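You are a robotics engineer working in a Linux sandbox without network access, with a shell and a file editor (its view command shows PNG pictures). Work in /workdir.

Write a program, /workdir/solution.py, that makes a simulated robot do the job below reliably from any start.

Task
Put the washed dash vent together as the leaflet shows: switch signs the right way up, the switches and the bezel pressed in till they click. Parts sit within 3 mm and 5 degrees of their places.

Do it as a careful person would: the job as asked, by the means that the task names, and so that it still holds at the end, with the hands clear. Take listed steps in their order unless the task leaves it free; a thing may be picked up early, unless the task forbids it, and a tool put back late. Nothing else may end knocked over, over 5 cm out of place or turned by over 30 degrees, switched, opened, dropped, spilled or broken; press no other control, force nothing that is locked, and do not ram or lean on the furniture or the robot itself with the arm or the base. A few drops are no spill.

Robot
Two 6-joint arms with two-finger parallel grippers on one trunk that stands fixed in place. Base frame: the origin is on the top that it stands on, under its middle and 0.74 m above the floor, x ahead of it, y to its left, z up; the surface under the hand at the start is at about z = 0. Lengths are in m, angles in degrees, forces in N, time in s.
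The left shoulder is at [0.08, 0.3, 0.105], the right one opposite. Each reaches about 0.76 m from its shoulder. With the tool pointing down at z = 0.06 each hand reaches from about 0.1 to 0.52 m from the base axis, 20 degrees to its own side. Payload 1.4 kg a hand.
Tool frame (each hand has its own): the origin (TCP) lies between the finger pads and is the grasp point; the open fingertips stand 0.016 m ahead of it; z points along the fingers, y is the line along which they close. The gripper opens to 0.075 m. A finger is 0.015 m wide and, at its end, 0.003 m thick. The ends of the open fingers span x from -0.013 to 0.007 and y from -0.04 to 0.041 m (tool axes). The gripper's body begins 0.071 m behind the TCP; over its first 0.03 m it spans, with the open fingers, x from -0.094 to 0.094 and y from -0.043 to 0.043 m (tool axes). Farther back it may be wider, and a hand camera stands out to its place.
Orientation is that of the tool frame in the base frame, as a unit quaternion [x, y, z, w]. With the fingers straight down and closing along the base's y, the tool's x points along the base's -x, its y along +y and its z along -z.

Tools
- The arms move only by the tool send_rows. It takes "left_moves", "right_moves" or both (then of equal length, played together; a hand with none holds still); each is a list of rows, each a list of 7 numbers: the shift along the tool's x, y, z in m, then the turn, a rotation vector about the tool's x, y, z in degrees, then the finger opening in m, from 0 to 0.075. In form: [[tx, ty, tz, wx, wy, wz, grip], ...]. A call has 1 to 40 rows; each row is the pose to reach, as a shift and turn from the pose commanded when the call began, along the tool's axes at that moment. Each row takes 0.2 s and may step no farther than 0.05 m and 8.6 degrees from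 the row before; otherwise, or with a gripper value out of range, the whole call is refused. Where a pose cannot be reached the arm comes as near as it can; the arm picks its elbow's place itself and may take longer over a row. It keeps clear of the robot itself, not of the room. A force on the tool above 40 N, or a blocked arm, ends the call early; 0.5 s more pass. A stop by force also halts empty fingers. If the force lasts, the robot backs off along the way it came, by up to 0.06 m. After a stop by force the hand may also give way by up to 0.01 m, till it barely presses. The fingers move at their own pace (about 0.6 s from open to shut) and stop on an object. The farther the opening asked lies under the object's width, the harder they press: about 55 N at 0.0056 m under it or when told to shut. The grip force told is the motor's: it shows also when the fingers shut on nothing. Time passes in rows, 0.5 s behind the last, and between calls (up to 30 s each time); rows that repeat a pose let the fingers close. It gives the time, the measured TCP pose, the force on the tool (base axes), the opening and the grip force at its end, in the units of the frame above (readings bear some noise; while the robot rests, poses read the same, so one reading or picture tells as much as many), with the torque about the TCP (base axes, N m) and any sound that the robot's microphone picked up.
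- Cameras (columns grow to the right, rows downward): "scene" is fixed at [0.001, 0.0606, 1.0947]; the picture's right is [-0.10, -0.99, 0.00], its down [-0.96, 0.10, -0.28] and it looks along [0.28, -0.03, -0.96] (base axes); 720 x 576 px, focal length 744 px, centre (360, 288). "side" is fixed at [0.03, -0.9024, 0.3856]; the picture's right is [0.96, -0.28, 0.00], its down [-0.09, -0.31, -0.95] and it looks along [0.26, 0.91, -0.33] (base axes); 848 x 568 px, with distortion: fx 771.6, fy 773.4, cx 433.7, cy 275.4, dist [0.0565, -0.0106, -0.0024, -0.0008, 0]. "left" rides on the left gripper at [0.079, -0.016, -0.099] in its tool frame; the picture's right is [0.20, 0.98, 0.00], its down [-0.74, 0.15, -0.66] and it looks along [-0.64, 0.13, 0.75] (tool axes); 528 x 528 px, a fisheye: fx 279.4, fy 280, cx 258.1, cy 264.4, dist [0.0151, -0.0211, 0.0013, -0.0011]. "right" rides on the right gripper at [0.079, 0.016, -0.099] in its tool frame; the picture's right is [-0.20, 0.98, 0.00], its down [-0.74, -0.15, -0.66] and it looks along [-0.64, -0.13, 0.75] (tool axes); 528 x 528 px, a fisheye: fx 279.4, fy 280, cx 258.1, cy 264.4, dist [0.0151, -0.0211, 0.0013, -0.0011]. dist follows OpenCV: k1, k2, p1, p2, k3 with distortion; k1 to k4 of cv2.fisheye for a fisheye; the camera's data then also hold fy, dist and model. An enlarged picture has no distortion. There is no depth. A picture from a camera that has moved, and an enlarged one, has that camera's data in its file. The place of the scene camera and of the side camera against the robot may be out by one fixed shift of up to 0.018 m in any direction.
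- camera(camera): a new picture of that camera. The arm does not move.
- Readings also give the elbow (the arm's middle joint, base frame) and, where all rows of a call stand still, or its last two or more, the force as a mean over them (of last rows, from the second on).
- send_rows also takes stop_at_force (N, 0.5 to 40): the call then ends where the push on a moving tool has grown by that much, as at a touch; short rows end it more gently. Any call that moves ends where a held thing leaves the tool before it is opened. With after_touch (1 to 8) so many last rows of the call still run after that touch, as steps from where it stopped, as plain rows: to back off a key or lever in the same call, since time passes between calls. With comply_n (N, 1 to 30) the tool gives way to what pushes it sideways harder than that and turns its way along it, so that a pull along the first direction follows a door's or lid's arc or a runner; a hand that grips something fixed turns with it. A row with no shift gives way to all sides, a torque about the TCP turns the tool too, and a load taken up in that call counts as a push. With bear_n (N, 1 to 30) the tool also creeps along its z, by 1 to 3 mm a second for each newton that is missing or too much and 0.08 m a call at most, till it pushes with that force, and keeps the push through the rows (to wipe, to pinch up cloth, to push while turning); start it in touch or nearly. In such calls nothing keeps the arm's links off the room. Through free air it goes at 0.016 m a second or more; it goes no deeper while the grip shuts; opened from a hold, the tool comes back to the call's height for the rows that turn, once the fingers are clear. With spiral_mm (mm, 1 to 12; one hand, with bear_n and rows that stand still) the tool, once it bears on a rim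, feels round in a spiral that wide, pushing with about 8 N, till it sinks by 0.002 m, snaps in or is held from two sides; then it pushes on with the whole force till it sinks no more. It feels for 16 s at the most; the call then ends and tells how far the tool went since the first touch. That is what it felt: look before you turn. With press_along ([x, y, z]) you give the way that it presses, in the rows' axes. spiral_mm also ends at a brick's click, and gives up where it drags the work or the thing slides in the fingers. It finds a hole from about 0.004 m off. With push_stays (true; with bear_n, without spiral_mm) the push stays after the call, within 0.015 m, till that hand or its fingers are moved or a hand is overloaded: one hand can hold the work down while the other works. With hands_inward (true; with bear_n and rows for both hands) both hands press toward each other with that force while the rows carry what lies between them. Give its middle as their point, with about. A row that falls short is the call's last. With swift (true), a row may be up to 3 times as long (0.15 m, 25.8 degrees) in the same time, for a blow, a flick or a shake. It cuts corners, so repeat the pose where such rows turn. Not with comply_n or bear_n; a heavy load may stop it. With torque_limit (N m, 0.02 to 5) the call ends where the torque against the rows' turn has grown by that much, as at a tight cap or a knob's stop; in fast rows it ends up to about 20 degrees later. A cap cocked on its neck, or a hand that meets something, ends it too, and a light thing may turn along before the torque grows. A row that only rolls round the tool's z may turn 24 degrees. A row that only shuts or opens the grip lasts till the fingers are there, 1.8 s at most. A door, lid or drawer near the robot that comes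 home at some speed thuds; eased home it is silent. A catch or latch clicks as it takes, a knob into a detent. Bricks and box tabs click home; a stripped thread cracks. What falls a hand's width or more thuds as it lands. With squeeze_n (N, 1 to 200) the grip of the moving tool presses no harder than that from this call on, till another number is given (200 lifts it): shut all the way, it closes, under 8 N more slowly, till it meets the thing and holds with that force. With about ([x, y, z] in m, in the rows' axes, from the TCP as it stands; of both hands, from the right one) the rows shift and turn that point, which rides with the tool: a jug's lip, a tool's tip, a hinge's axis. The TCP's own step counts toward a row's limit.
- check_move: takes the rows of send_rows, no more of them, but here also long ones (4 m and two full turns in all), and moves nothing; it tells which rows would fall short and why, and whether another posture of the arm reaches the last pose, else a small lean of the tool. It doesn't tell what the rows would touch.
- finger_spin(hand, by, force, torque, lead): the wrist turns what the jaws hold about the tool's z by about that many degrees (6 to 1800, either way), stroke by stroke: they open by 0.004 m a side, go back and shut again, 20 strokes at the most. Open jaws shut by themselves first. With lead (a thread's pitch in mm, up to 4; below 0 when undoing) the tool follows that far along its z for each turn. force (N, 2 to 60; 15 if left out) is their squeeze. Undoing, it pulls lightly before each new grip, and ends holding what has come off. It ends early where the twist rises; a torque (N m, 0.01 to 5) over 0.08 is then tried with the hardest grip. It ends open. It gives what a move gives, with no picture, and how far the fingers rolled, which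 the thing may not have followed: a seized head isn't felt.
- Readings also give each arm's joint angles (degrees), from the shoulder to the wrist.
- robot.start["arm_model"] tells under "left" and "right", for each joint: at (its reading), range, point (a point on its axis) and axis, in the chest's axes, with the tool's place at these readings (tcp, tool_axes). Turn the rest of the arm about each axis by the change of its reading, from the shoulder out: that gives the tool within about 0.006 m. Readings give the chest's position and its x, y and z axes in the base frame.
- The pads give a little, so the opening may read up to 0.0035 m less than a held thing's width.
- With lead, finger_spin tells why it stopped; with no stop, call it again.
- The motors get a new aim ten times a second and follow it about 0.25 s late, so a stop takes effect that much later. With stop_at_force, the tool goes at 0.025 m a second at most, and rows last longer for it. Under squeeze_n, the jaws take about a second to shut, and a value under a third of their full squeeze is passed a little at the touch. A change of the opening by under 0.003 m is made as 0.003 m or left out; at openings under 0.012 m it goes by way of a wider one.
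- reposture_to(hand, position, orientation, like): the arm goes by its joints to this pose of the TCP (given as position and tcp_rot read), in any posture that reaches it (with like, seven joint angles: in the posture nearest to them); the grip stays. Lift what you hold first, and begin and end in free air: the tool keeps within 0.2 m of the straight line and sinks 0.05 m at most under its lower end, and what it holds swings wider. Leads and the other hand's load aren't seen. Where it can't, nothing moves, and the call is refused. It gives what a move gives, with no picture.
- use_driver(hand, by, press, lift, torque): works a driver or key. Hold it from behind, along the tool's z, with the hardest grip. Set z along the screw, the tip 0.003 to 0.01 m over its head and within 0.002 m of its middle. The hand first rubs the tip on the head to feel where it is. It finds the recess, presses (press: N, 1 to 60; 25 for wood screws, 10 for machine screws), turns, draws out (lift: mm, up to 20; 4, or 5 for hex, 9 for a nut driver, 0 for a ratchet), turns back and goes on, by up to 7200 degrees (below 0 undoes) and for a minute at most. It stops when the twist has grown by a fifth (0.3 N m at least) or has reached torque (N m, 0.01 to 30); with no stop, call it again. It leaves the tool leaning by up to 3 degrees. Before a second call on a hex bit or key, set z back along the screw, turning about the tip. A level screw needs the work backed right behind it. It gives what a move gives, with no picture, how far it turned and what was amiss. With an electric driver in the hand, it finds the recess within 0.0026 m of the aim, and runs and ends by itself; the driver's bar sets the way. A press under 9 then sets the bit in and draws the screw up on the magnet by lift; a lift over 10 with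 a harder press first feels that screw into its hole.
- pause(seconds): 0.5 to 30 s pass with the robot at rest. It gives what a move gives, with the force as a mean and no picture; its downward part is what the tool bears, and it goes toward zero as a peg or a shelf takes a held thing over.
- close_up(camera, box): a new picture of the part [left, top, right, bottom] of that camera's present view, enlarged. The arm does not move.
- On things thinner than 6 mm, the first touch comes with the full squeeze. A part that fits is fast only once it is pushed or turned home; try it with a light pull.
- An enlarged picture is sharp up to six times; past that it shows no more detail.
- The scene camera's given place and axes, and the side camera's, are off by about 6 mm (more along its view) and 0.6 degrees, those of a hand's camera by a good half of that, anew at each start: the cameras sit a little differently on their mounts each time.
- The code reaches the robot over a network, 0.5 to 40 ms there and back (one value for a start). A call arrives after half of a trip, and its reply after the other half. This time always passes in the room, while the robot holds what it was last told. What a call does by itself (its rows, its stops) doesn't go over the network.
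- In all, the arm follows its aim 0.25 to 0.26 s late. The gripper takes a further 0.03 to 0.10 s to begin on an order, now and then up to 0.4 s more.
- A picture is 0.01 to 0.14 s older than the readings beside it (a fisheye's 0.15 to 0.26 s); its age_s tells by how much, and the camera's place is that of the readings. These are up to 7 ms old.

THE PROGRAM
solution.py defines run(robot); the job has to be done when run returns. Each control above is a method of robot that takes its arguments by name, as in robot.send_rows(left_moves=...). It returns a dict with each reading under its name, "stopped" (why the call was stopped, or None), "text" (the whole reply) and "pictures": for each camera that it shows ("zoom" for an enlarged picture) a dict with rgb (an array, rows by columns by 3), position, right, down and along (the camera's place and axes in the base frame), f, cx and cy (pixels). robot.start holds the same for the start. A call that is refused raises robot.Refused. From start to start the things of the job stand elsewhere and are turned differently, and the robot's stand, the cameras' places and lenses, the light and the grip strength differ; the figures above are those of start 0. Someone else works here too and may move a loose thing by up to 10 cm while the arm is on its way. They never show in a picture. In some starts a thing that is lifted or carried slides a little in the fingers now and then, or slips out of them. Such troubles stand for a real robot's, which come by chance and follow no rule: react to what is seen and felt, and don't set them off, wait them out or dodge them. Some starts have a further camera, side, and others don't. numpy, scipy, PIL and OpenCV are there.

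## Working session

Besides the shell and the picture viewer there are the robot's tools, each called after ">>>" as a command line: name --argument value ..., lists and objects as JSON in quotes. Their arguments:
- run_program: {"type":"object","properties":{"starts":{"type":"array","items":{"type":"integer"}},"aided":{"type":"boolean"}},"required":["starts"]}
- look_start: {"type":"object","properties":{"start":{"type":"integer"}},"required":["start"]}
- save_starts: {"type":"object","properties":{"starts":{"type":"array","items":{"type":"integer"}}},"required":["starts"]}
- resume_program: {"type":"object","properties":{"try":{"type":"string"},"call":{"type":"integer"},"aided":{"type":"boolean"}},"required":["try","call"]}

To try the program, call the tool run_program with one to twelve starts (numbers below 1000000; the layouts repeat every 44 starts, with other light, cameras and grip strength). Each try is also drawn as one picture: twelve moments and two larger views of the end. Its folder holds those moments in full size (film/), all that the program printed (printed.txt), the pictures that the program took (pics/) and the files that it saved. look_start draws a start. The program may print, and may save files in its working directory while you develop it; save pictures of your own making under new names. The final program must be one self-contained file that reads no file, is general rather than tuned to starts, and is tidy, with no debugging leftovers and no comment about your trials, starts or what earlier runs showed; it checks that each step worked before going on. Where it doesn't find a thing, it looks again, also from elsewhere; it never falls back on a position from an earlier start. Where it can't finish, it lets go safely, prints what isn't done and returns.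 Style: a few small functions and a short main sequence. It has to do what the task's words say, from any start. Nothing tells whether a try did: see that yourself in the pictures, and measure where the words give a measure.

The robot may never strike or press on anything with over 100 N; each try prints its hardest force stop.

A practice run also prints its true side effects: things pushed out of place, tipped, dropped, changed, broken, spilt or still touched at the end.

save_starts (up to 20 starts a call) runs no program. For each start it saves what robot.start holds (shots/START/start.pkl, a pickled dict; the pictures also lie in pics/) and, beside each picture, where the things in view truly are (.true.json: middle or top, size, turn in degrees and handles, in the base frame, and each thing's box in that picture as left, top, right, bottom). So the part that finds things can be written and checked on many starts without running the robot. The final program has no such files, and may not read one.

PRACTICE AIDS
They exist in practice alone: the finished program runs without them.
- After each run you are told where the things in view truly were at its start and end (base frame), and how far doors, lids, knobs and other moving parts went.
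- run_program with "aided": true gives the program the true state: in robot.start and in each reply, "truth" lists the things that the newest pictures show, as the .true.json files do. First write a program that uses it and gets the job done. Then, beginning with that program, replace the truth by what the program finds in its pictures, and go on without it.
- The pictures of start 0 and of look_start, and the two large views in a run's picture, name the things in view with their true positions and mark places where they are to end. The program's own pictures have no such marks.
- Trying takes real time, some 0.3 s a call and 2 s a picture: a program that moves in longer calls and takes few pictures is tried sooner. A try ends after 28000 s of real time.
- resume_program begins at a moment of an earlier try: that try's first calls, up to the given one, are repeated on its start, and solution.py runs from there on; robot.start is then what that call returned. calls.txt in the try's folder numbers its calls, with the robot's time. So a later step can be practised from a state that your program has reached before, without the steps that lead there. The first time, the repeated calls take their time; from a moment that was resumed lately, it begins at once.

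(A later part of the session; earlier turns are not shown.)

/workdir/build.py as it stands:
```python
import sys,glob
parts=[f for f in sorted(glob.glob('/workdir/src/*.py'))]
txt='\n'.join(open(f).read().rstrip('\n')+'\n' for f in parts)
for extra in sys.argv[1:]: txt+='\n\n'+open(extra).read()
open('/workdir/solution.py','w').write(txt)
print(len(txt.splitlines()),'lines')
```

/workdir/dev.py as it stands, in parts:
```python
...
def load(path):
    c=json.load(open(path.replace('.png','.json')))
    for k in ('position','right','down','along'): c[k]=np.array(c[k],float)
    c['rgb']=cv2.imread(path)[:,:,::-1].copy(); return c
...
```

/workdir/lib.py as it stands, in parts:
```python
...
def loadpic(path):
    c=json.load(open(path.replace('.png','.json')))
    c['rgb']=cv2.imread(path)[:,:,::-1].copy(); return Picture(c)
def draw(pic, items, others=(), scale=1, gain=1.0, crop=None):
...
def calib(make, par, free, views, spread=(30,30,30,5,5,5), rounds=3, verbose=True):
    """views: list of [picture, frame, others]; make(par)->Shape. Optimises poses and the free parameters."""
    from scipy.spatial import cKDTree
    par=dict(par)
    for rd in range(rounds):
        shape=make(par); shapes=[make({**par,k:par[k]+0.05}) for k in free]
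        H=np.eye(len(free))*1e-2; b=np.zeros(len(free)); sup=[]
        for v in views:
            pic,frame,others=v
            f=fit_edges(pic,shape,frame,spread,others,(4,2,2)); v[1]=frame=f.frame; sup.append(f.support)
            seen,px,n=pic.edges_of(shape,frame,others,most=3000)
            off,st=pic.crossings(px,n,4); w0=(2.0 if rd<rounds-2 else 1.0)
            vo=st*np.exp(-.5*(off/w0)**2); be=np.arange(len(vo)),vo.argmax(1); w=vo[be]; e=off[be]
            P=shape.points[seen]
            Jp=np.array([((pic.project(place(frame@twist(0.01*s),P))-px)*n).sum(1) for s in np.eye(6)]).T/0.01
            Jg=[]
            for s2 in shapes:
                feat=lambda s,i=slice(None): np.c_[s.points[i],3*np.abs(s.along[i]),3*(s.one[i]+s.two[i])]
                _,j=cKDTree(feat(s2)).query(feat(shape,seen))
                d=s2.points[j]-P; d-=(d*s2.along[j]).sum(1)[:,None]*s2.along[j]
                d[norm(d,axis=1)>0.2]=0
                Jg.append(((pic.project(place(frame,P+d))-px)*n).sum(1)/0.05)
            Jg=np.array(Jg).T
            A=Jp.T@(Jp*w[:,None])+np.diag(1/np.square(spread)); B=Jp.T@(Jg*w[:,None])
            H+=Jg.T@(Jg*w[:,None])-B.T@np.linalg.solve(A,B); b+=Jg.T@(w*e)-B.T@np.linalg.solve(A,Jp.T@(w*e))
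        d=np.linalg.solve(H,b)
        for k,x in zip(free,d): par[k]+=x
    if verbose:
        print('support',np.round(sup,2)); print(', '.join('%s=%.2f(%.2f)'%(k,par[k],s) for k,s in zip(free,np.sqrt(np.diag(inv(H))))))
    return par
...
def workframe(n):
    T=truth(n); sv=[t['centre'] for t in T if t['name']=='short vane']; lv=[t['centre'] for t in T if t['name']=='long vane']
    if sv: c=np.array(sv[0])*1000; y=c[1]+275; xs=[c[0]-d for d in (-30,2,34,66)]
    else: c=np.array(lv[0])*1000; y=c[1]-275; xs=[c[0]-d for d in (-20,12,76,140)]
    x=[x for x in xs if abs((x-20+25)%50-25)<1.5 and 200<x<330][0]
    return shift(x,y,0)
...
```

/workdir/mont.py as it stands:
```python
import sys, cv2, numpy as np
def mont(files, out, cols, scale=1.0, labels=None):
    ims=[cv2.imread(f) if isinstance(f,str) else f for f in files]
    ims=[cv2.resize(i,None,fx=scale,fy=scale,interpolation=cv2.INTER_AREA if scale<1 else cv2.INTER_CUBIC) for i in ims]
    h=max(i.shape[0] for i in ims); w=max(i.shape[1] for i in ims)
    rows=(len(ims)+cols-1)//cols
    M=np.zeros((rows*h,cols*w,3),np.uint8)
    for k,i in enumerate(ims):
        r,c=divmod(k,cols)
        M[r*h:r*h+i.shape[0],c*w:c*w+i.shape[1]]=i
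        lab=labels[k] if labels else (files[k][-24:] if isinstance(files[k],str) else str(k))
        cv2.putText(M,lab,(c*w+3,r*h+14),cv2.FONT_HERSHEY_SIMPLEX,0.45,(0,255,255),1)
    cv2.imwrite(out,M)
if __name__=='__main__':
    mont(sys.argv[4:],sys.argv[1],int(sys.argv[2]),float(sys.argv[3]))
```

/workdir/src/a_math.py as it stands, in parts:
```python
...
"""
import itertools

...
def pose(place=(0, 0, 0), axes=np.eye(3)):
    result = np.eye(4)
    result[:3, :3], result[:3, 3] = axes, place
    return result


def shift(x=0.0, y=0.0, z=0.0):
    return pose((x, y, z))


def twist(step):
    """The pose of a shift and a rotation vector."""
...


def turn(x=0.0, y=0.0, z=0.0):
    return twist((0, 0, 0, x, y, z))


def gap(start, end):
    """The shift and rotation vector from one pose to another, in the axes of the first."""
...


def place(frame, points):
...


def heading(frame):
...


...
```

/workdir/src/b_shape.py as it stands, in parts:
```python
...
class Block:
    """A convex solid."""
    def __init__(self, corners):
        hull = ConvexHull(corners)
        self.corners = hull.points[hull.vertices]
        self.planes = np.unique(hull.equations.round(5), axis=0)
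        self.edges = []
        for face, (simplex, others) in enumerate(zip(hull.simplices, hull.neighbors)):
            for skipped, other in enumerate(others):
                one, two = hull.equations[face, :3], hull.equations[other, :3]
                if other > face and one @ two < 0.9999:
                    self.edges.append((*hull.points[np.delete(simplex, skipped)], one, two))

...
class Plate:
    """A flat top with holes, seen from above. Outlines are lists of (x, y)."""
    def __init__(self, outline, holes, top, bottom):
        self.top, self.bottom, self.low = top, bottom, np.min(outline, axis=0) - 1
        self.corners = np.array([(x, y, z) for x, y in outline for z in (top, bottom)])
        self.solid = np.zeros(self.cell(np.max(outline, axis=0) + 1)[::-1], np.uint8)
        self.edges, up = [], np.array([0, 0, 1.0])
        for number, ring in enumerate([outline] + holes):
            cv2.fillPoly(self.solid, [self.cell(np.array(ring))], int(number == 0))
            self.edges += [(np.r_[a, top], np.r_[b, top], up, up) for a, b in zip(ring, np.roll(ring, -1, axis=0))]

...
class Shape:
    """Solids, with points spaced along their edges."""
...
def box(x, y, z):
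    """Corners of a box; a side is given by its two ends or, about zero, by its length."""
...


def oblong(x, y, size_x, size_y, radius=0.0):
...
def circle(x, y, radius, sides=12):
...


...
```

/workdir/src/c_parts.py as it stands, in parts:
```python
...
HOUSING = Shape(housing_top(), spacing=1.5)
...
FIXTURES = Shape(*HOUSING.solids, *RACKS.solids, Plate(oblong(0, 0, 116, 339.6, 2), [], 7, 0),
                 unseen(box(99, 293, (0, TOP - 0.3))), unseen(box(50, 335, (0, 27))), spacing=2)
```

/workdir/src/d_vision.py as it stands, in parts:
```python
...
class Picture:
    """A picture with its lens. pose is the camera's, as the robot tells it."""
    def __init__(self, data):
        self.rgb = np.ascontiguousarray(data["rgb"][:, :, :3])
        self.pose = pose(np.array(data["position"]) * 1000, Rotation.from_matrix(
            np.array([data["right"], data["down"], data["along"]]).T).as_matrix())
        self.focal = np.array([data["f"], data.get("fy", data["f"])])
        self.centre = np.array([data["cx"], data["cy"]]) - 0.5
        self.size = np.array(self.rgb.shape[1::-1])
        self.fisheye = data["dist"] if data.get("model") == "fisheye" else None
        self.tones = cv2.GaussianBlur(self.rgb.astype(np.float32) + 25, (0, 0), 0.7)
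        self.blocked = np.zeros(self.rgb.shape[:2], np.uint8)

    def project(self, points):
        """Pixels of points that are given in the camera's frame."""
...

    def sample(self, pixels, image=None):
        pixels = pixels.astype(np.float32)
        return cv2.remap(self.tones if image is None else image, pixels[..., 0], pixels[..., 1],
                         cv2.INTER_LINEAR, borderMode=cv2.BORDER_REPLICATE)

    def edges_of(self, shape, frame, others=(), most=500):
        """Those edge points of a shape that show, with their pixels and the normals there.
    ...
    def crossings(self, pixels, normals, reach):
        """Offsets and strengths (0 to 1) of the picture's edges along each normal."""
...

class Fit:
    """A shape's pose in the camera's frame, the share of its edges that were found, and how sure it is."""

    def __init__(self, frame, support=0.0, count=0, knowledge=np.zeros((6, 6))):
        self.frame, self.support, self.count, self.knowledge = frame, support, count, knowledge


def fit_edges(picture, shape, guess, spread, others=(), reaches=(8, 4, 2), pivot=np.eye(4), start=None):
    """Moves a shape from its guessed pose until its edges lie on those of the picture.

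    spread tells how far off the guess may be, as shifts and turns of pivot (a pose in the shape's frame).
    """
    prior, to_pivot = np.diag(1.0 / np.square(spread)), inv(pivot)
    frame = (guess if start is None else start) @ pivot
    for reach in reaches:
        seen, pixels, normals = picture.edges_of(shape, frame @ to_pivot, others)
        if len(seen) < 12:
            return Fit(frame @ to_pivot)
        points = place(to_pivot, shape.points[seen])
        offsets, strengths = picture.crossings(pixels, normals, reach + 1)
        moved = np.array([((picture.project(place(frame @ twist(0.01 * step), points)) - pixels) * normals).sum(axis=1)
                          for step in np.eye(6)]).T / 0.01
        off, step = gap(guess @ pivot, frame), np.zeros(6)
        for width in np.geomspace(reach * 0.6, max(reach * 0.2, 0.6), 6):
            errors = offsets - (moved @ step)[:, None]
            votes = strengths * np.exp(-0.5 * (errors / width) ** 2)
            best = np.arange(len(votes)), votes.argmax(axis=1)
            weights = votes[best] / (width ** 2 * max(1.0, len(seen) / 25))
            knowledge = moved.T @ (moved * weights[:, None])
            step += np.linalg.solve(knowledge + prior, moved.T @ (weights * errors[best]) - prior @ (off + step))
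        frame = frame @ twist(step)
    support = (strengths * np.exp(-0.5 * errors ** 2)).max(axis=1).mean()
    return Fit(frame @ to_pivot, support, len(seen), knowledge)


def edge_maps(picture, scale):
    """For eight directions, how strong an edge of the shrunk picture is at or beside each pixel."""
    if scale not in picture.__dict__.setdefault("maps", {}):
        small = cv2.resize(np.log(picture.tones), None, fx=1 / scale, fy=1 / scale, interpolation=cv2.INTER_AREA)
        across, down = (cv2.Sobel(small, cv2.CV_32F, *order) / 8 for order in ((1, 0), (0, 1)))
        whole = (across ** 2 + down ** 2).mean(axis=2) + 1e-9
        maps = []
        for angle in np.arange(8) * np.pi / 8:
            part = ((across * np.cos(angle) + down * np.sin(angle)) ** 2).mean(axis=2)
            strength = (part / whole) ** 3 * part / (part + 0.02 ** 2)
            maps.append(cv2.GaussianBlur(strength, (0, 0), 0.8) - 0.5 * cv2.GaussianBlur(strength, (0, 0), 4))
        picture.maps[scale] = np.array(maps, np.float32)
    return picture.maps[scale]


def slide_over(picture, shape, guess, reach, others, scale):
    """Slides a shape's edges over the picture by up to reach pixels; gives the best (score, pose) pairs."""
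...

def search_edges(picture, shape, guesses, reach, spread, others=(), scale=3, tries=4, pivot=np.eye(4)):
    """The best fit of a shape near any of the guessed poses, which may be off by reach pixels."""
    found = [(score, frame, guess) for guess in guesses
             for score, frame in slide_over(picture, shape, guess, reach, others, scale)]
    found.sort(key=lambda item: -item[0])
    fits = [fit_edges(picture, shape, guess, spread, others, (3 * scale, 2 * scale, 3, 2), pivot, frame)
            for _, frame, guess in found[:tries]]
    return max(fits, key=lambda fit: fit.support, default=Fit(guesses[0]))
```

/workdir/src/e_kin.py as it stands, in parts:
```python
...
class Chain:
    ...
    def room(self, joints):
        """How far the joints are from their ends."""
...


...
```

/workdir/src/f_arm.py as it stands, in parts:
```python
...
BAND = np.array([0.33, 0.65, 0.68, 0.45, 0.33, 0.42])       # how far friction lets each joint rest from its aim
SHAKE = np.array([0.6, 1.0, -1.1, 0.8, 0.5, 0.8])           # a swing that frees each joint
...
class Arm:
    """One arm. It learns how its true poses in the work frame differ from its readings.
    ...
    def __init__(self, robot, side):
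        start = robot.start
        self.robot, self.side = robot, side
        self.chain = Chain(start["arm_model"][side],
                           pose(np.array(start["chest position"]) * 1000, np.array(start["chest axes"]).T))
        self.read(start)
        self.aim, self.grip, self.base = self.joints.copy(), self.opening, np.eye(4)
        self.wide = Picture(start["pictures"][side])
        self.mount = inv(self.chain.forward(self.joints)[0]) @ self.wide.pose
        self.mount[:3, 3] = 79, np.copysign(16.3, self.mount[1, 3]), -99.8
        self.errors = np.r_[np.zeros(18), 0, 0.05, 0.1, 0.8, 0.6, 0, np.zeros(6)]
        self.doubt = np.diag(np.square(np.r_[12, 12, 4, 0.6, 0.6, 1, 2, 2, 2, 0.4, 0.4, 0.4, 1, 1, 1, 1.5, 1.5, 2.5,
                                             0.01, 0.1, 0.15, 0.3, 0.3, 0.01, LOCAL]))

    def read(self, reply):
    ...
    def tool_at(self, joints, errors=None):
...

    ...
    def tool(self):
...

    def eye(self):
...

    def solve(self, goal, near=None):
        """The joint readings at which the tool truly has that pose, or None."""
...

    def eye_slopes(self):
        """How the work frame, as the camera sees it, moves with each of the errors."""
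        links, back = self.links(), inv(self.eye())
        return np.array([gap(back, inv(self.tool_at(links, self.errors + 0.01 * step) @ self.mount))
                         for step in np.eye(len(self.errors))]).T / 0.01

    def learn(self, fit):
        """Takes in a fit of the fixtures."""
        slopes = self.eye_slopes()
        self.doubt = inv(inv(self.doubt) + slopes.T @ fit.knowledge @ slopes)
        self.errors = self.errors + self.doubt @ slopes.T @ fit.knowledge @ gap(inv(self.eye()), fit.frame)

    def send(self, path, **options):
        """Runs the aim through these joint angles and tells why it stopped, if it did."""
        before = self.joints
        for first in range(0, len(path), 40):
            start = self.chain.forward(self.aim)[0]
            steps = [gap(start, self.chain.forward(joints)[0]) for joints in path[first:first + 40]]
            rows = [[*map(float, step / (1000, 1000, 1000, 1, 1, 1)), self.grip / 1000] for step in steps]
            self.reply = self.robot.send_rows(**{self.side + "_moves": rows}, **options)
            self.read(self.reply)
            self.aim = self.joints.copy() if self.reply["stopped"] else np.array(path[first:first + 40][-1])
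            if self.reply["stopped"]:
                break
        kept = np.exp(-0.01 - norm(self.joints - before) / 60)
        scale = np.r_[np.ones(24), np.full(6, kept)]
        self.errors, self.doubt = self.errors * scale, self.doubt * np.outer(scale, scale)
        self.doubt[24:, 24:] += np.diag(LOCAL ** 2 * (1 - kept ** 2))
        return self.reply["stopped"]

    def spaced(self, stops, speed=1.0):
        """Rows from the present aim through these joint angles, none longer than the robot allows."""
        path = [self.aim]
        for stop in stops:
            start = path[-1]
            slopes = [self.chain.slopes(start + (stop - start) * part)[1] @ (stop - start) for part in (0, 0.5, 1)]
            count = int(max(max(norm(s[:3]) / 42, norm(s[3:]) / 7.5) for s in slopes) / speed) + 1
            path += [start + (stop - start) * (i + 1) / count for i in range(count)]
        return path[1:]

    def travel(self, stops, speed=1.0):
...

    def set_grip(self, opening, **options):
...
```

View /workdir/v/b.png

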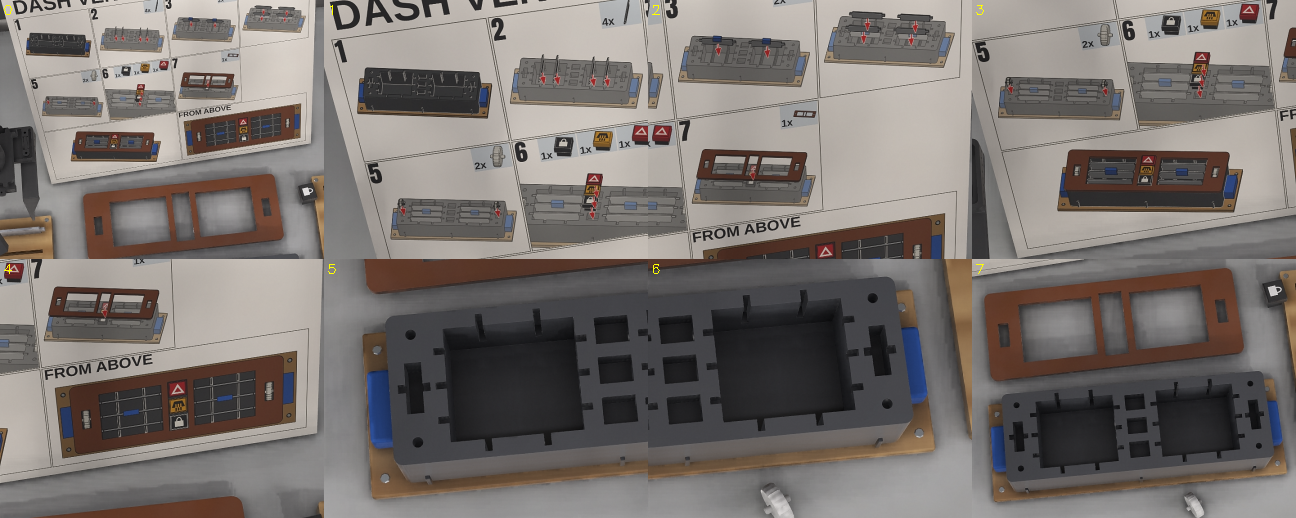

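```bash
cd /workdir && python3 - <<'E'
import re
s=open('src/a_math.py').read()
s+='''

def carry(frame):
    """The matrix that tells a small shift and turn in the axes of this pose."""
    back = frame[:3, :3].T
    lever = np.radians(np.cross(np.eye(3), frame[:3, 3])).T
    return np.block([[back, back @ lever], [np.zeros((3, 3)), back]])


def spread(*sizes):
    return np.diag(np.square(np.array(sizes, float)))
'''
open('src/a_math.py','w').write(s)
s=open('src/d_vision.py').read()
a=s.index('def fit_edges'); b=s.index('def edge_maps')
s=s[:a]+'''def fit_edges(picture, shape, guess, doubt, others=(), reaches=(8, 4, 2), start=None):
    """Moves a shape from its guessed pose until its edges lie on those of the picture.

    doubt is the covariance of the guess, as shifts and turns in the shape's axes.
    """
    prior, frame = inv(doubt), guess if start is None else start
    for reach in reaches:
        seen, pixels, normals = picture.edges_of(shape, frame, others)
        if len(seen) < 12:
            return Fit(frame)
        offsets, strengths = picture.crossings(pixels, normals, reach + 1)
        moved = np.array([((picture.project(place(frame @ twist(0.01 * step), shape.points[seen])) - pixels)
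                           * normals).sum(axis=1) for step in np.eye(6)]).T / 0.01
        off, step = gap(guess, frame), np.zeros(6)
        for width in np.geomspace(reach * 0.6, max(reach * 0.2, 0.6), 6):
            errors = offsets - (moved @ step)[:, None]
            votes = strengths * np.exp(-0.5 * (errors / width) ** 2)
            best = np.arange(len(votes)), votes.argmax(axis=1)
            weights = votes[best] / (width ** 2 * max(1.0, len(seen) / 25))
            knowledge = moved.T @ (moved * weights[:, None])
            step += np.linalg.solve(knowledge + prior, moved.T @ (weights * errors[best]) - prior @ (off + step))
        frame = frame @ twist(step)
    support = (strengths * np.exp(-0.5 * errors ** 2)).max(axis=1).mean()
    return Fit(frame, support, len(seen), knowledge)


'''+s[b:]
a=s.index('def search_edges')
s=s[:a]+'''def search_edges(picture, shape, guesses, reach, doubt, others=(), scale=3, tries=4):
    """The best fit of a shape near any of the guessed poses, which may be off by reach pixels."""
    found = [(score, frame, guess) for guess in guesses
             for score, frame in slide_over(picture, shape, guess, reach, others, scale)]
    found.sort(key=lambda item: -item[0])
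    fits = [fit_edges(picture, shape, guess, doubt, others, (3 * scale, 2 * scale, 3, 2), frame)
            for _, frame, guess in found[:tries]]
    return max(fits, key=lambda fit: fit.support, default=Fit(guesses[0]))
'''
open('src/d_vision.py','w').write(s)
s=open('lib.py').read()
s=s.replace("f=fit_edges(pic,shape,frame,spread,others,(4,2,2))","f=fit_edges(pic,shape,frame,np.diag(np.square(spread)*1.),others,(4,2,2))")
open('lib.py','w').write(s)
s=open('src/c_parts.py').read()
s+='''

def vane(length, height, span, tab_bottom, *extra):
    """A vane along x, with its origin on the middle of its upper edge."""
    blade = np.vstack([box(length, 4, (1.4 - height, -1.4)), box(length, 2.4, (-height, 0))])
    return Shape(Block(blade), Block(box(span, 3.9, (tab_bottom, -3))), *extra)


def drum(radius, length, sides):
    return Block([(x, y, z) for y in (-length / 2, length / 2) for x, z in circle(0, 0, radius, sides)])


def bezel():
    holes = [oblong(0, 0, 79.6, 27.5)]
    for side in (1, -1):
        holes += [oblong(0, side * 67, 73.4, 87.9), oblong(0, side * 131, 30.2, 12.6)]
    return Shape(Plate(oblong(0, 0, 110, 302, 8), holes, 0, -17), spacing=2)


SHORT_VANE = vane(73.6, 23, 90, -10.5)
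LONG_VANE = vane(84, 25, 98, -11.5)
SLIDER_VANE = vane(84, 25, 98, -11.5, Block(np.vstack([box(22, 6, (-5.5, 6)), box(20, 8, (-5.5, 6)), box(20, 6, (-6.5, 7))])))
WHEEL = Shape(drum(14.8, 9, 24), drum(2.4, 19, 12), spacing=0.8)
SWITCH = Shape(Block(np.vstack([box(24, 26, (-12, -1.5)), box(22, 24, (-12, 0))])), Block(box(17.2, 21.2, (-27, -11))), spacing=0.8)
BEZEL = bezel()


# ---------------------------------------------------------------- the hand, in its tool frame

PINCH = 11.0    # parts are gripped this far ahead of the TCP, 5 mm short of the fingertips


def fingers(opening):
    """Both fingers, as blocks between sections (z, x from, x to, inner face, outer face)."""
    sections = (16, -4.8, 6.1, 0, 2.9), (-11.4, -25.5, 6.3, 0, 7.5), (-50, -61.7, 8, 3.2, 22.1)
    return [np.vstack([box((x0, x1), side * (opening / 2 + np.array([inner, outer])), (z, z))
                       for z, x0, x1, inner, outer in pair]) for side in (1, -1) for pair in zip(sections, sections[1:])]


def palm(opening):
    return box((-94, 14), 2 * max(45, opening / 2 + 28), (-95, -50))


@functools.cache
def hand_points(opening):
    """Points all over the fingers, the gripper's body and its camera."""
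    fine = [Shape(Block(corners), spacing=2.5).points for corners in fingers(opening)]
    body = [palm(opening), box((-100, -12), 60, (-150, -95)), box((74, 106), 66, (-126, -95)), box((-12, 80), 40, (-125, -108))]
    return np.vstack(fine + [Shape(Block(corners), spacing=10).points for corners in body])
'''
open('src/c_parts.py','w').write(s)
s=open('src/a_math.py').read().replace("import itertools","import functools\nimport itertools"); open('src/a_math.py','w').write(s)

s=open('src/f_arm.py').read()
a=s.index('    def eye_slopes'); b=s.index('    def send')
s=s[:a]+'''    def eye_slopes(self):
        """How the work frame, as the camera sees it, moves with each of the errors."""
        links, back = self.links(), inv(self.eye())
        return np.array([gap(back, inv(self.tool_at(links, self.errors + 0.01 * step) @ self.mount))
                         for step in np.eye(len(self.errors))]).T / 0.01

    def doubt_at(self, frame):
        """The covariance of where the camera should see a pose of the work frame."""
        slopes = carry(frame) @ self.eye_slopes()
        return slopes @ self.doubt @ slopes.T

    def learn(self, fit):
        """Takes in a fit of the fixtures."""
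        slopes = self.eye_slopes()
        self.doubt = inv(inv(self.doubt) + slopes.T @ fit.knowledge @ slopes)
        self.errors = self.errors + self.doubt @ slopes.T @ fit.knowledge @ gap(inv(self.eye()), fit.frame)

    def look(self, points=None, masked=True):
        """A picture of the hand's camera: the whole view, or enlarged round these points of the work frame."""
        if points is None:
            picture = Picture(self.robot.camera(camera=self.side)["pictures"][self.side])
        else:
            picture = enlarged(self.robot, self.side, self.wide, place(inv(self.eye()), points))
        for corners in fingers(self.opening) + [palm(self.opening)] if masked else ():
            picture.block(place(inv(self.mount), corners), 0.8)
        return picture

    def find_mount(self):
        """Finds where the camera sits on the hand, from where it sees the fingers."""
        outline = Shape(*map(Block, fingers(self.opening)))
        outline.sharp[:] = False
        outline.one[outline.points[:, 2] < -49] = outline.two[outline.points[:, 2] < -49] = 0
        picture = self.look(place(self.tool(), box(10, self.opening + 30, (-40, 25))), masked=False)
        doubt = carry(inv(self.mount)) @ spread(3, 3, 3, 0.25, 0.25, 0.25) @ carry(inv(self.mount)).T
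        fit = search_edges(picture, outline, [inv(self.mount)], 45, doubt, scale=2, tries=3)
        if fit.support > 0.6:
            self.mount = inv(fit.frame)
        return fit.support > 0.6

'''+s[b:]
s=s.replace("np.r_[12, 12, 4, 0.6","np.r_[20, 20, 4, 0.6")
open('src/f_arm.py','w').write(s)
s=open('src/d_vision.py').read()
s=s.replace('''    def sample(self''','''    def block(self, corners, margin):
        """Marks the pixels that a convex body hides; its corners are in the camera's frame, the margin in mm."""
        parts = np.linspace(0, 1, 6)[:, None, None, None]
        points = (corners[:, None] * parts + corners[None] * (1 - parts)).reshape(-1, 3)
        outline = cv2.convexHull(np.clip(self.project(points), -5000, 5000).round().astype(np.int32))
        cv2.fillConvexPoly(self.blocked, outline, 1)
        cv2.polylines(self.blocked, [outline], True, 1, int(2 * margin * self.focal[0] / norm(corners.mean(axis=0))) + 3)

    def sample(self''')
s=s.replace('''class Fit:''','''def enlarged(robot, camera, wide, points):
    """A new picture of that part of a camera's view which holds these points of its frame."""
    pixels = np.clip(wide.project(points), 0, wide.size)
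    share = np.clip(((pixels.max(axis=0) - pixels.min(axis=0)) / wide.size).max(), 1 / 6, 0.62 if wide.fisheye else 1)
    size = share * wide.size
    corner = np.clip((pixels.max(axis=0) + pixels.min(axis=0) - size) / 2, 0, wide.size - size)
    return Picture(robot.close_up(camera=camera, box=[int(v) for v in (*corner, *(corner + size))])["pictures"]["zoom"])


class Fit:''')
s=s.replace('self.fisheye = data["dist"] if','self.fisheye = list(data["dist"]) if')
open('src/d_vision.py','w').write(s)
E
cat > t17.py <<'E'
from lib import *
def find_work(pic):
    guesses=[inv(pic.pose)@shift(x,y,0) for x in (220,300) for y in range(-200,201,80)]
    c=carry(inv(guesses[7]))
    return search_edges(pic,FIXTURES,guesses,0.065*pic.focal[0],spread(100,100,15,1,1,3),scale=2,tries=6)
for n in range(20):
    st=pickle.load(open(f'shots/{n}/start.pkl','rb')); pic=Picture(st['pictures']['scene']); t=time.time(); f=find_work(pic)
    print(n,'%.2f'%f.support,f.count,gap(workframe(n),pic.pose@f.frame),'%.2f s'%(time.time()-t))
E
python3 t17.py
```

```text
0 0.89 500 [ 3.66 11.18 17.08  0.93 -0.42  0.02] 0.30 s
1 0.88 500 [-13.31  -6.23  -2.7    0.16   0.1   -0.69] 0.57 s
2 0.82 500 [ -1.65 -11.73  19.3    0.03   0.09  -0.13] 0.43 s
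3 0.80 500 [ 9.2   7.23  2.87  0.25 -0.03  0.04] 0.27 s
4 0.89 500 [ 9.79  1.58  3.16 -0.02  0.05  0.01] 0.27 s
5 0.84 500 [-2.57  0.62 10.4  -0.3   0.02  0.48] 0.27 s
6 0.91 500 [-14.46 -14.2    7.49  -0.17   0.44   0.06] 0.27 s
7 0.87 500 [ 5.7  16.41 15.73  0.66 -0.21  0.12] 0.31 s
8 0.85 500 [12.39  3.72  7.83 -0.17 -0.08  0.08] 0.28 s
9 0.88 500 [ 1.16 12.    3.45  0.6   0.49  0.26] 0.41 s
10 0.85 500 [ 5.7  13.26  2.35  0.55  0.31  0.2 ] 0.35 s
11 0.85 500 [-12.32   8.88   9.16   0.07   0.08   0.71] 0.28 s
12 0.91 500 [-5.91 -1.58 -1.31 -0.26  0.2  -0.02] 0.29 s
13 0.85 500 [19.09  8.46  6.07  0.15 -0.36  0.38] 0.20 s
14 0.86 500 [  0.71 -20.5    0.87  -0.55  -0.17  -0.27] 0.20 s
15 0.86 500 [-5.91  9.09  9.37  0.74  0.48 -0.26] 0.20 s
16 0.88 500 [15.13 -7.91  1.43 -0.07 -0.51 -0.05] 0.20 s
17 0.94 500 [ 1.23 11.81 13.08  0.18 -0.07 -0.03] 0.20 s
18 0.90 500 [  6.7  -19.28  -2.84  -0.21  -0.03  -0.17] 0.20 s
19 0.84 500 [-5.25  5.33 -1.1   0.01  0.32 -0.16] 0.22 s
```

```bash
cd /workdir && cat > src/g_ground.py <<'E'

# ---------------------------------------------------------------- keeping clear

class Ground:
    """The height of what stands on the table, in cells of 1 mm."""

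    LOW, SIZE = np.array([-450, -900]), np.array([1000, 1800])

    def __init__(self, items):
        self.heights, self.widened = np.zeros(self.SIZE[::-1], np.int16), {}
        solids = [(solid, frame, place(frame, solid.corners)) for shape, frame in items for solid in shape.solids]
        for solid, frame, corners in sorted(solids, key=lambda item: item[2][:, 2].max()):
            rings = [self.cell(place(frame, ring)) for ring in solid.rings] or [cv2.convexHull(self.cell(corners))]
            cv2.fillPoly(self.heights, rings, int(round(corners[:, 2].max())))

    def cell(self, points):
        return np.clip(np.round(points[:, :2] - self.LOW), 0, self.SIZE - 1).astype(np.int32)

    def clearance(self, points, beside):
        """How far the points are above all that is within that many mm beside them."""
        if beside not in self.widened:
            disc = cv2.getStructuringElement(cv2.MORPH_ELLIPSE if beside < 4 else cv2.MORPH_RECT, (2 * beside + 1,) * 2)
            self.widened[beside] = cv2.dilate(self.heights, disc)
        column, row = self.cell(points).T
        return (points[:, 2] - self.widened[beside][row, column]).min()
E
python3 - <<'E'
s=open('/workdir/src/b_shape.py').read()
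s=s.replace("""        self.edges = []
        for face""","""        self.edges, self.rings = [], []
        for face""")
s=s.replace("""        self.edges, up = [], np.array([0, 0, 1.0])
""","""        self.rings = [np.c_[ring, np.full(len(ring), top)] for ring in [outline] + holes]
        self.edges, up = [], np.array([0, 0, 1.0])
""")
open('/workdir/src/b_shape.py','w').write(s)
s=open('/workdir/src/f_arm.py').read()
s+='''
    def line(self, goal, step=6.0):
        """Joint angles along the straight way to a pose, or None where it is out of reach."""
        start, path = self.tool(), [self.joints]
        way = gap(start, goal)
        count = int(max(norm(way[:3]), 2 * norm(way[3:])) / step) + 1
        for i in range(count):
            path.append(self.solve(start @ twist(way * (i + 1) / count), path[-1]))
            if self.chain.room(path[-1]) < 0.3:
                return None
        return np.array(path[1:])

    def glide(self, goal, step=6.0, **options):
        """Goes straight to a pose, with each joint's aim ahead by what its friction takes."""
        path = self.line(goal, step)
        if path is None:
            return "out of reach"
        lead = BAND * np.clip((path - self.joints) / 0.25, -1, 1)
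        return self.send(self.spaced(path + lead), **options)

    def settle(self, goal, swings=12):
        """Comes to rest at a near pose with a dying swing, which friction can't hold short of it."""
        joints = self.solve(goal)
        sizes = np.linspace(1.3, 0.3, swings) * (-1) ** np.arange(swings)
        self.send(self.spaced([joints + SHAKE * size for size in sizes] + [joints]))
'''
open('/workdir/src/f_arm.py','w').write(s)
E
cat > x_common.py <<'E'
import pickle, os, time
np.set_printoptions(precision=2, suppress=True, linewidth=170)
START=int(os.getcwd().split('start')[-1].split('_')[0])
def pointing(x,y,z,yaw): return shift(x,y,z)@turn(z=yaw)@turn(y=180)
def grasp(at,flip,pitch): return shift(*at)@turn(z=flip)@turn(y=180)@turn(y=pitch)@shift(z=-PINCH)
def find_work(pic):
    guesses=[inv(pic.pose)@shift(x,y,0) for x in (220,300) for y in range(-200,201,80)]
    return search_edges(pic,FIXTURES,guesses,0.065*pic.focal[0],spread(100,100,15,1,1,3),scale=2,tries=6)
def locate(arm):
    pic=arm.look(); below=shift(*arm.tool()[:2,3]); D=arm.doubt_at(np.eye(4)); Db=arm.doubt_at(below); g=inv(arm.eye())
    yaw=np.sqrt(Db[5,5]); gs=[g@below@turn(z=a*yaw)@inv(below) for a in ((-1.6,-.8,0,.8,1.6) if yaw>1 else (0,))]
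    f=search_edges(pic,FIXTURES,gs,max(8,6*np.sqrt(Db[0,0]+Db[1,1])),4*D+spread(1,1,1,.05,.05,.05),scale=2,tries=3 if yaw>1 else 1)
    before=arm.tool()
    if f.support>0.5: arm.learn(f)
    print('locate %.2f'%f.support,f.count,gap(before,arm.tool()),'sd',np.sqrt(np.diag(Db)))
def setup(robot):
    pic=Picture(robot.start['pictures']['scene']); W=pic.pose@find_work(pic).frame; W=shift(*W[:2,3])@turn(z=heading(W))
    arms={s:Arm(robot,s) for s in ('left','right')}
    for a in arms.values(): a.base=inv(W)
    return arms
def sight(arm,shape,frame,doubt,reach=40,others=(),pic=None,scale=2):
    pic=pic or arm.look(place(frame,shape.corners*1.25)); e=inv(arm.eye())
    f=search_edges(pic,shape,[e@frame],reach,doubt+4*arm.doubt_at(frame),[(s,e@w) for s,w in others],scale=scale,tries=3)
    return arm.eye()@f.frame,f.support
def held(arm,shape,inhand,goal,tag=''):
    T=arm.tool()@inhand; pic=arm.look(place(goal,box(120,70,(-20,20))))
    f=search_edges(pic,shape,[inv(arm.mount)@inhand],8,spread(2,.7,2,1.5,4,1),scale=2,tries=1)
    h=fit_edges(pic,HOUSING,inv(arm.eye()),4*arm.doubt_at(np.eye(4))+spread(.5,.5,.5,.05,.05,.05),[(shape,f.frame)],(12,6,3,2))
    b=arm.tool()
    if h.support>.5: arm.learn(h)
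    rel=gap(goal,inv(h.frame)@f.frame)
    print('  %-8s'%tag,'part %.2f house %.2f'%(f.support,h.support),'rel',rel,'slid',gap(inhand,arm.mount@f.frame),'F',arm.force,'dz %.1f'%(arm.tool()[2,3]-arm.tool_at(arm.aim)[2,3]),'learn',gap(b,arm.tool())[:3])
    return arm.mount@f.frame,rel
E
cat > x_v1.py <<'E'
def run(robot):
    arms=setup(robot); R,L=arms['right'],arms['left']
    q=L.joints.copy(); q[0]=-80; L.travel([q])
    R.grip=40; R.travel([R.solve(pointing(0,-250,140,0))]); print('mount',R.find_mount(),R.mount[:3,3]); locate(R)
    for k,(x,y) in enumerate(((-30,-86),(2,-48))):
        P=shift(x,-275,27)@turn(z=90); G=shift(0,y,68+10.5)     # G: tabs resting on the top
        g=grasp((0,0,-5.5),0,-15)
        R.grip=20; R.travel([R.solve(shift(z=100)@P@g)]); R.glide(shift(z=30)@P@g,15); locate(R)
        P,s=sight(R,SHORT_VANE,P,spread(1,1,.5,3,.5,.5)); print('vane %.2f'%s,gap(shift(x,-275,27)@turn(z=90),P))
        P=shift(*P[:3,3])@turn(z=90)
        print(R.glide(P@g),gap(P@g,R.tool())); R.set_grip(0); print(R.reply['text'])
        inhand=inv(g); R.glide(shift(z=25)@P@g); R.glide(shift(z=100)@P@g,20)
        R.travel([R.solve(shift(z=45)@G@g)]); locate(R); R.glide(shift(z=22)@G@g)
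        inhand,rel=held(R,SHORT_VANE,inhand,G,'hover')
        R.settle(shift(z=20)@G@inv(inhand)); inhand,rel=held(R,SHORT_VANE,inhand,G,'settled')
        R.glide(shift(z=2)@G@inv(inhand),4); inhand,rel=held(R,SHORT_VANE,inhand,G,'near')
        R.glide(shift(z=-5)@G@inv(inhand),3); inhand,rel=held(R,SHORT_VANE,inhand,G,'press')
        for n in range(3):
            if rel[2]<-2: break
            T=shift(z=-6)@G
            path=[R.solve(T@shift(y=a*(-1)**i)@turn(z=1.2*np.sin(i*1.3))@inv(inhand)) for i,a in enumerate(np.linspace(7,3,10))]
            R.send(R.spaced(path+[R.solve(T@inv(inhand))])); inhand,rel=held(R,SHORT_VANE,inhand,G,'wiggle')
        if rel[2]<-2:
            print(R.glide(shift(z=-40)@G@inv(inhand),3,stop_at_force=12)); print(R.reply['text']); inhand,rel=held(R,SHORT_VANE,inhand,G,'seat')
        R.set_grip(14); T=R.tool(); R.glide(shift(z=120-T[2,3])@T,8); R.look(place(G,box(120,70,(-40,0))))
E
python3 build.py x_common.py x_v1.py
```

```text
732 lines
```

>>> run_program --starts '[0]'

```text
start 0: the program ran to its end; ended at 67 s after 54 calls; force stops 0; side effects: none; picture: runs/010_start0/film.png
truly, at the start (base frame, m): short vane middle [0.24, -0.245, 0.016], turned -90.0 degrees; short vane middle [0.272, -0.245, 0.016], turned -90.0 degrees; short vane middle [0.304, -0.245, 0.016], turned -90.0 degrees; short vane middle [0.336, -0.245, 0.016], turned -90.0 degrees; long vane middle [0.25, 0.305, 0.017], turned -90.0 degrees; long vane middle [0.282, 0.305, 0.017], turned -90.0 degrees; long vane middle [0.346, 0.305, 0.017], turned -90.0 degrees; long vane middle [0.41, 0.305, 0.017], turned -90.0 degrees; slider vane middle [0.045, 0.116, 0.004], turned 163.0 degrees; slider vane middle [0.512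, 0.361, 0.004], turned -80.0 degrees; vent thumbwheel middle [0.184, -0.027, 0.015], turned -65.0 degrees; vent thumbwheel middle [0.125, -0.254, 0.015], turned -21.0 degrees; hazard switch middle [0.491, -0.252, 0.014], turned 159.0 degrees; demister switch middle [0.302, -0.417, 0.014], turned 41.0 degrees; lock switch middle [0.431, -0.153, 0.014], turned -171.0 degrees; vent bezel middle [0.412, 0.044, 0.009], turned -89.0 degrees
truly, at the end (base frame, m): short vane middle [0.269, -0.056, 0.031], turned 180.0 degrees; short vane middle [0.271, -0.014, 0.069], turned 180.0 degrees; short vane middle [0.304, -0.245, 0.016], turned -90.0 degrees; short vane middle [0.336, -0.245, 0.016], turned -90.0 degrees; long vane middle [0.25, 0.305, 0.017], turned -90.0 degrees; long vane middle [0.282, 0.305, 0.017], turned -90.0 degrees; long vane middle [0.346, 0.305, 0.017], turned -90.0 degrees; long vane middle [0.41, 0.305, 0.017], turned -90.0 degrees; slider vane middle [0.045, 0.116, 0.004], turned 163.0 degrees; slider vane middle [0.512, 0.361, 0.004], turned -80.0 degrees; vent thumbwheel middle [0.184, -0.027, 0.015], turned -65.0 degrees; vent thumbwheel middle [0.125, -0.254, 0.015], turned -21.0 degrees; hazard switch middle [0.491, -0.252, 0.014], turned 159.0 degrees; demister switch middle [0.302, -0.417, 0.014], turned 41.0 degrees; lock switch middle [0.431, -0.153, 0.014], turned -171.0 degrees; vent bezel middle [0.412, 0.044, 0.009], turned -89.0 degrees
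0.0, 0.0], [0.0, 1.0, 0.0], [0.0, 0.0, 1.0]]
  seat     part 0.02 house 0.93 rel [  0.47  -0.06 -36.46  -0.14   0.04  -0.07] slid [ 0.44  0.04  0.26  0.03  0.35 -0.1 ] F [0.4 0.2 7.2] dz 10.6 learn [ 0.3  -0.84  0.9 ]
locate 0.92 500 [-0.77 -0.33 -0.95 -0.09  0.11 -0.01] sd [1.93 1.43 1.07 0.36 0.42 0.33]
vane 0.74 [ 0.98  0.76  0.32 -0.34  0.05 -0.14]
None [ 0.11  3.03  0.89 -0.33 -0.11 -0.01]
clock: 41.1
left_position: [0.1208, 0.6323, 0.1232]
left_tcp_rot: [-0.643, 0.766, -0.003, 0.0]
left_ft_force: [-0.1, -1.5, 0.3]
left_mean force: [-0.32, -1.54, -0.47]
left_moment: [0.01, -0.03, 0.01]
left_opening: 0.075
left_finger_force: 0.1
left_joint angles: [-79.8, 24.8, 0.0, 74.7, 80.6, 89.7, 0.2]
left_elbow: [0.0831, 0.4289, 0.3451]
right_position: [0.2739, -0.2438, 0.0279]
right_tcp_rot: [0.718, -0.681, -0.11, -0.091]
right_ft_force: [0.5, -0.9, 4.4]
right_mean force: [0.21, -1.26, 4.38]
right_moment: [0.01, 0.05, 0.0]
right_opening: 0.003
right_finger_force: 55.2
right_joint angles: [13.4, -7.1, 0.0, 132.6, 52.7, 73.7, -79.4]
right_elbow: [0.0481, -0.3028, 0.3671]
right joints allow a turn about the tool's z of: [210.0, -30.0]
chest position: [0.0001, -0.0001, 0.105]
chest axes: [[1.0, 0.0, 0.0], [0.0, 1.0, 0.0], [0.0, 0.0, 1.0]]
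locate 0.88 500 [-1.61 -2.61 -1.03  0.08 -0.09 -1.18] sd [1.99 1.97 1.39 0.34 0.31 0.32]
  hover    part 0.71 house 0.89 rel [-0.75  3.82 22.71  1.35 -0.55 -0.67] slid [ 0.25 -0.48  0.95  0.36 -0.14 -0.04] F [-1.8 -2.3  0.1] dz 7.0 learn [0.38 1.4  0.11]
  settled  part 0.73 house 0.90 rel [-0.5   3.72 19.94  0.26  0.88  0.2 ] slid [ 0.09  0.09  0.   -0.13  1.23 -0.04] F [0.5 1.1 0. ] dz 0.2 learn [ 1.2   0.89 -0.07]
  near     part 0.62 house 0.90 rel [ 1.19  1.65  4.01  0.1  -0.9  -0.02] slid [-0.22  0.11  0.78 -0.05 -0.7   0.06] F [2.2 2.1 0.5] dz 0.1 learn [-0.8  -0.85 -0.1 ]
  press    part 0.65 house 0.91 rel [ 1.29  3.35  1.94  0.67 -1.08  0.32] slid [-0.17  0.11  0.73 -0.04 -0.48  0.06] F [0.9 0.5 6.2] dz 14.0 learn [0.69 1.   0.66]
  wiggle   part 0.66 house 0.90 rel [ 0.96  3.59  2.08  1.02 -0.58 -0.13] slid [-0.37  0.11  0.48 -0.03  0.04 -0.04] F [-2.3 -2.3  0.5] dz 7.4 learn [ 0.06  0.03 -0.16]
  wiggle   part 0.65 house 0.90 rel [ 0.76  3.99  2.53  0.83 -0.79  0.18] slid [-0.26  0.12  0.57 -0.13 -0.32  0.04] F [-0.4 -0.8  1.9] dz 7.8 learn [-0.39 -0.42 -0.02]
  wiggle   part 0.65 house 0.91 rel [ 0.6   4.27  3.04  1.3  -1.16  0.15] slid [-0.18  0.08  0.51 -0.03 -0.38  0.07] F [1.4 2.3 5.1] dz 8.7 learn [0.27 0.03 0.09]
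```

```bash
cd /workdir && grep -v -E '^(left_|right_|right j|chest|clock)' runs/010_start0/printed.txt | head -14 | cut -c1-200; ls runs/010_start0/pics | grep png | tr '\n' ' '; python3 mont.py v/a.png 4 0.65 $(ls runs/010_start0/pics/*zoom.png | sed -n '2,9p;16,17p')
```

```text
mount True [ 81.03  15.39 -95.83]
locate 0.88 500 [-3.48 14.97 -2.    0.56 -2.87  3.23] sd [24.18 22.39  8.07  1.76  2.29  2.91]
locate 0.93 500 [ 2.77 -1.12 -3.06  0.57  0.36 -0.17] sd [3.75 3.73 2.13 0.66 0.79 0.41]
vane 0.81 [ 0.54  0.63  0.53 -0.5  -0.02 -0.13]
None [ 0.4   2.61  1.74 -0.57  0.42 -0.2 ]
locate 0.89 500 [-0.73 -1.73 -0.82  0.15 -0.27 -0.18] sd [3.61 2.95 2.21 0.61 0.48 0.37]
  hover    part 0.74 house 0.86 rel [-1.77 -2.96 19.95  0.08  1.21 -0.29] slid [-0.1  -0.46  0.56  0.15  0.96 -0.22] F [-0.1 -0.8  1.8] dz 3.6 learn [ 0.4  -0.89 -0.39]
  settled  part 0.71 house 0.88 rel [ 0.23  0.98 17.    0.17  0.06  0.23] slid [ 0.32  0.14  0.54 -0.01  0.    0.15] F [-1.6 -1.7 -1.7] dz -3.3 learn [0.26 0.88 0.11]
  near     part 0.65 house 0.90 rel [ 0.28  0.06 -1.48  0.24 -1.18  0.17] slid [ 0.49  0.08  0.67 -0.07 -0.93  0.08] F [-0.7 -2.3  0.4] dz 2.4 learn [-1.05 -0.8   0.29]
  press    part 0.57 house 0.88 rel [-0.16  0.34 -4.06  0.03 -0.53 -0.01] slid [-0.65  0.06  0.14 -0.04  0.28  0.07] F [-0.7 -2.   0.7] dz 1.2 learn [ 0.21  0.41 -0.09]
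None
  seat     part 0.02 house 0.93 rel [  0.47  -0.06 -36.46  -0.14   0.04  -0.07] slid [ 0.44  0.04  0.26  0.03  0.35 -0.1 ] F [0.4 0.2 7.2] dz 10.6 learn [ 0.3  -0.84  0.9 ]
locate 0.92 500 [-0.77 -0.33 -0.95 -0.09  0.11 -0.01] sd [1.93 1.43 1.07 0.36 0.42 0.33]
vane 0.74 [ 0.98  0.76  0.32 -0.34  0.05 -0.14]
000_left.png 000_right.png 000_scene.png 000_side.png 003_zoom.png 004_right.png 008_right.png 009_zoom.png 016_right.png 019_zoom.png 021_zoom.png 023_zoom.png 026_zoom.png 028_zoom.png 032_zoom.png 036_right.png 037_zoom.png 044_right.png 047_zoom.png 049_zoom.png 052_zoom.png 054_zoom.png 056_zoom.png 059_zoom.png 061_zoom.png 065_zoom.png 
```

View /workdir/v/a.png

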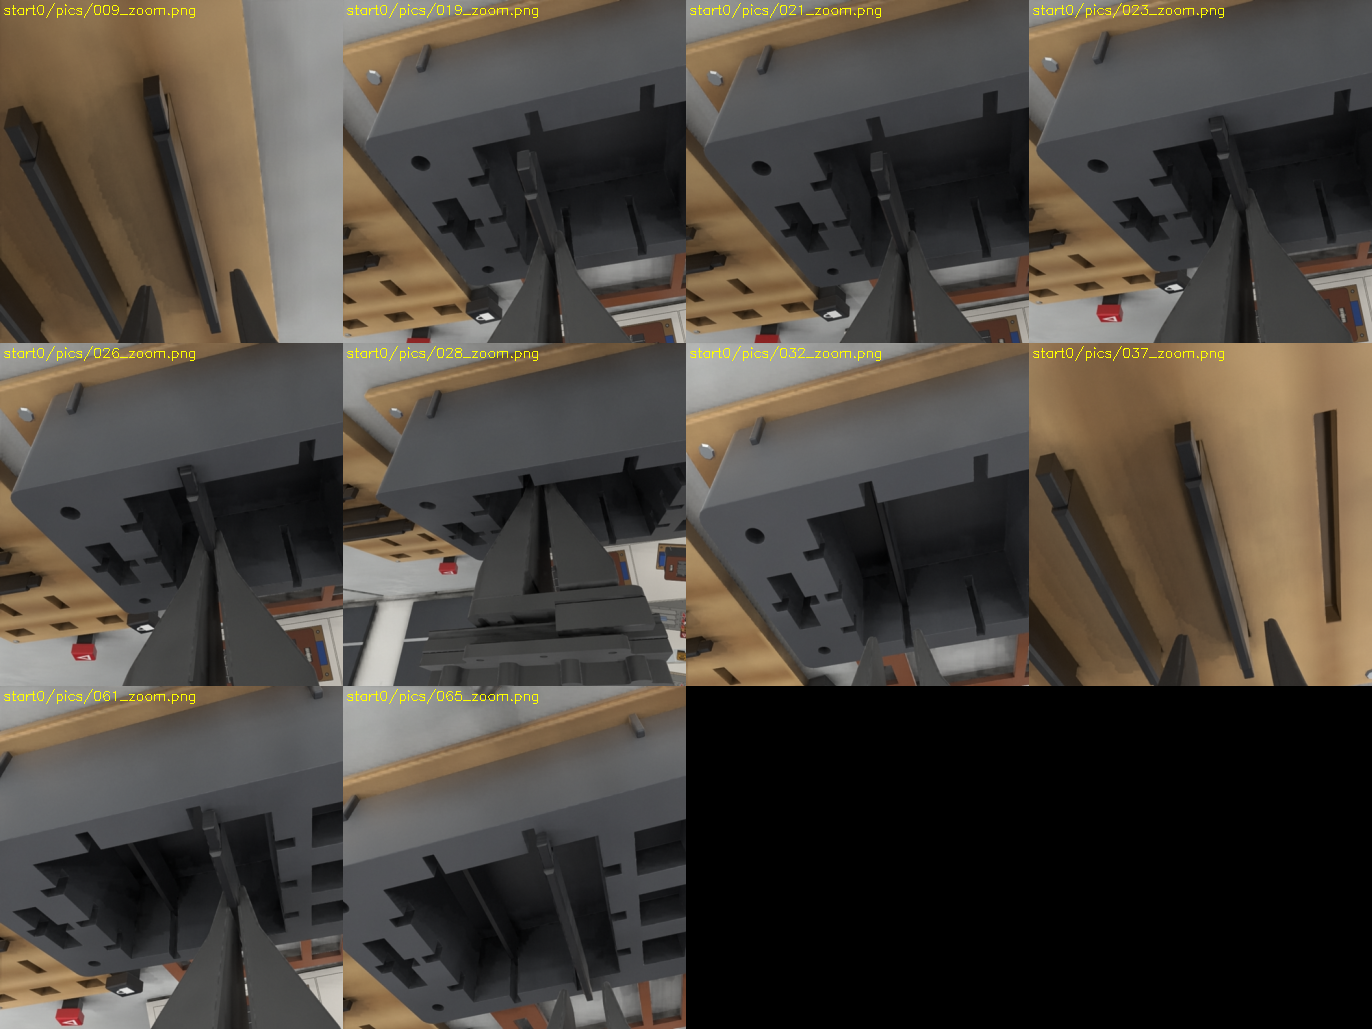

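```bash
cd /workdir && cat > t18.py <<'E'
from lib import *
ims=[]
for f,sc in (('009',2.6),('037',2.6)):
    pic=loadpic(f'runs/010_start0/pics/{f}_zoom.png'); x=240 if f=='009' else 272
    g=inv(pic.pose)@shift(x,-245,27)@turn(z=90)
    fit=search_edges(pic,SHORT_VANE,[g@turn(z=a)@shift(z=z) for a in (-4,-2,0,2,4) for z in (-6,0,6)],100,spread(20,20,20,4,4,4),scale=3,tries=8); print(fit.support)
    u=pic.project(place(fit.frame,(35,0,-10)))
    c=(max(0,u[0]-90),max(0,u[1]-110),u[0]+90,u[1]+110)
    ims+=[draw(pic,[],scale=sc,gain=2.5,crop=c),draw(pic,[(SHORT_VANE,fit.frame)],scale=sc,gain=2.5,crop=c)]
mont(ims[:3],'v/a.png',3,1)
E
python3 t18.py
```

```text
0.8282747192553065
0.7683054594126888
```

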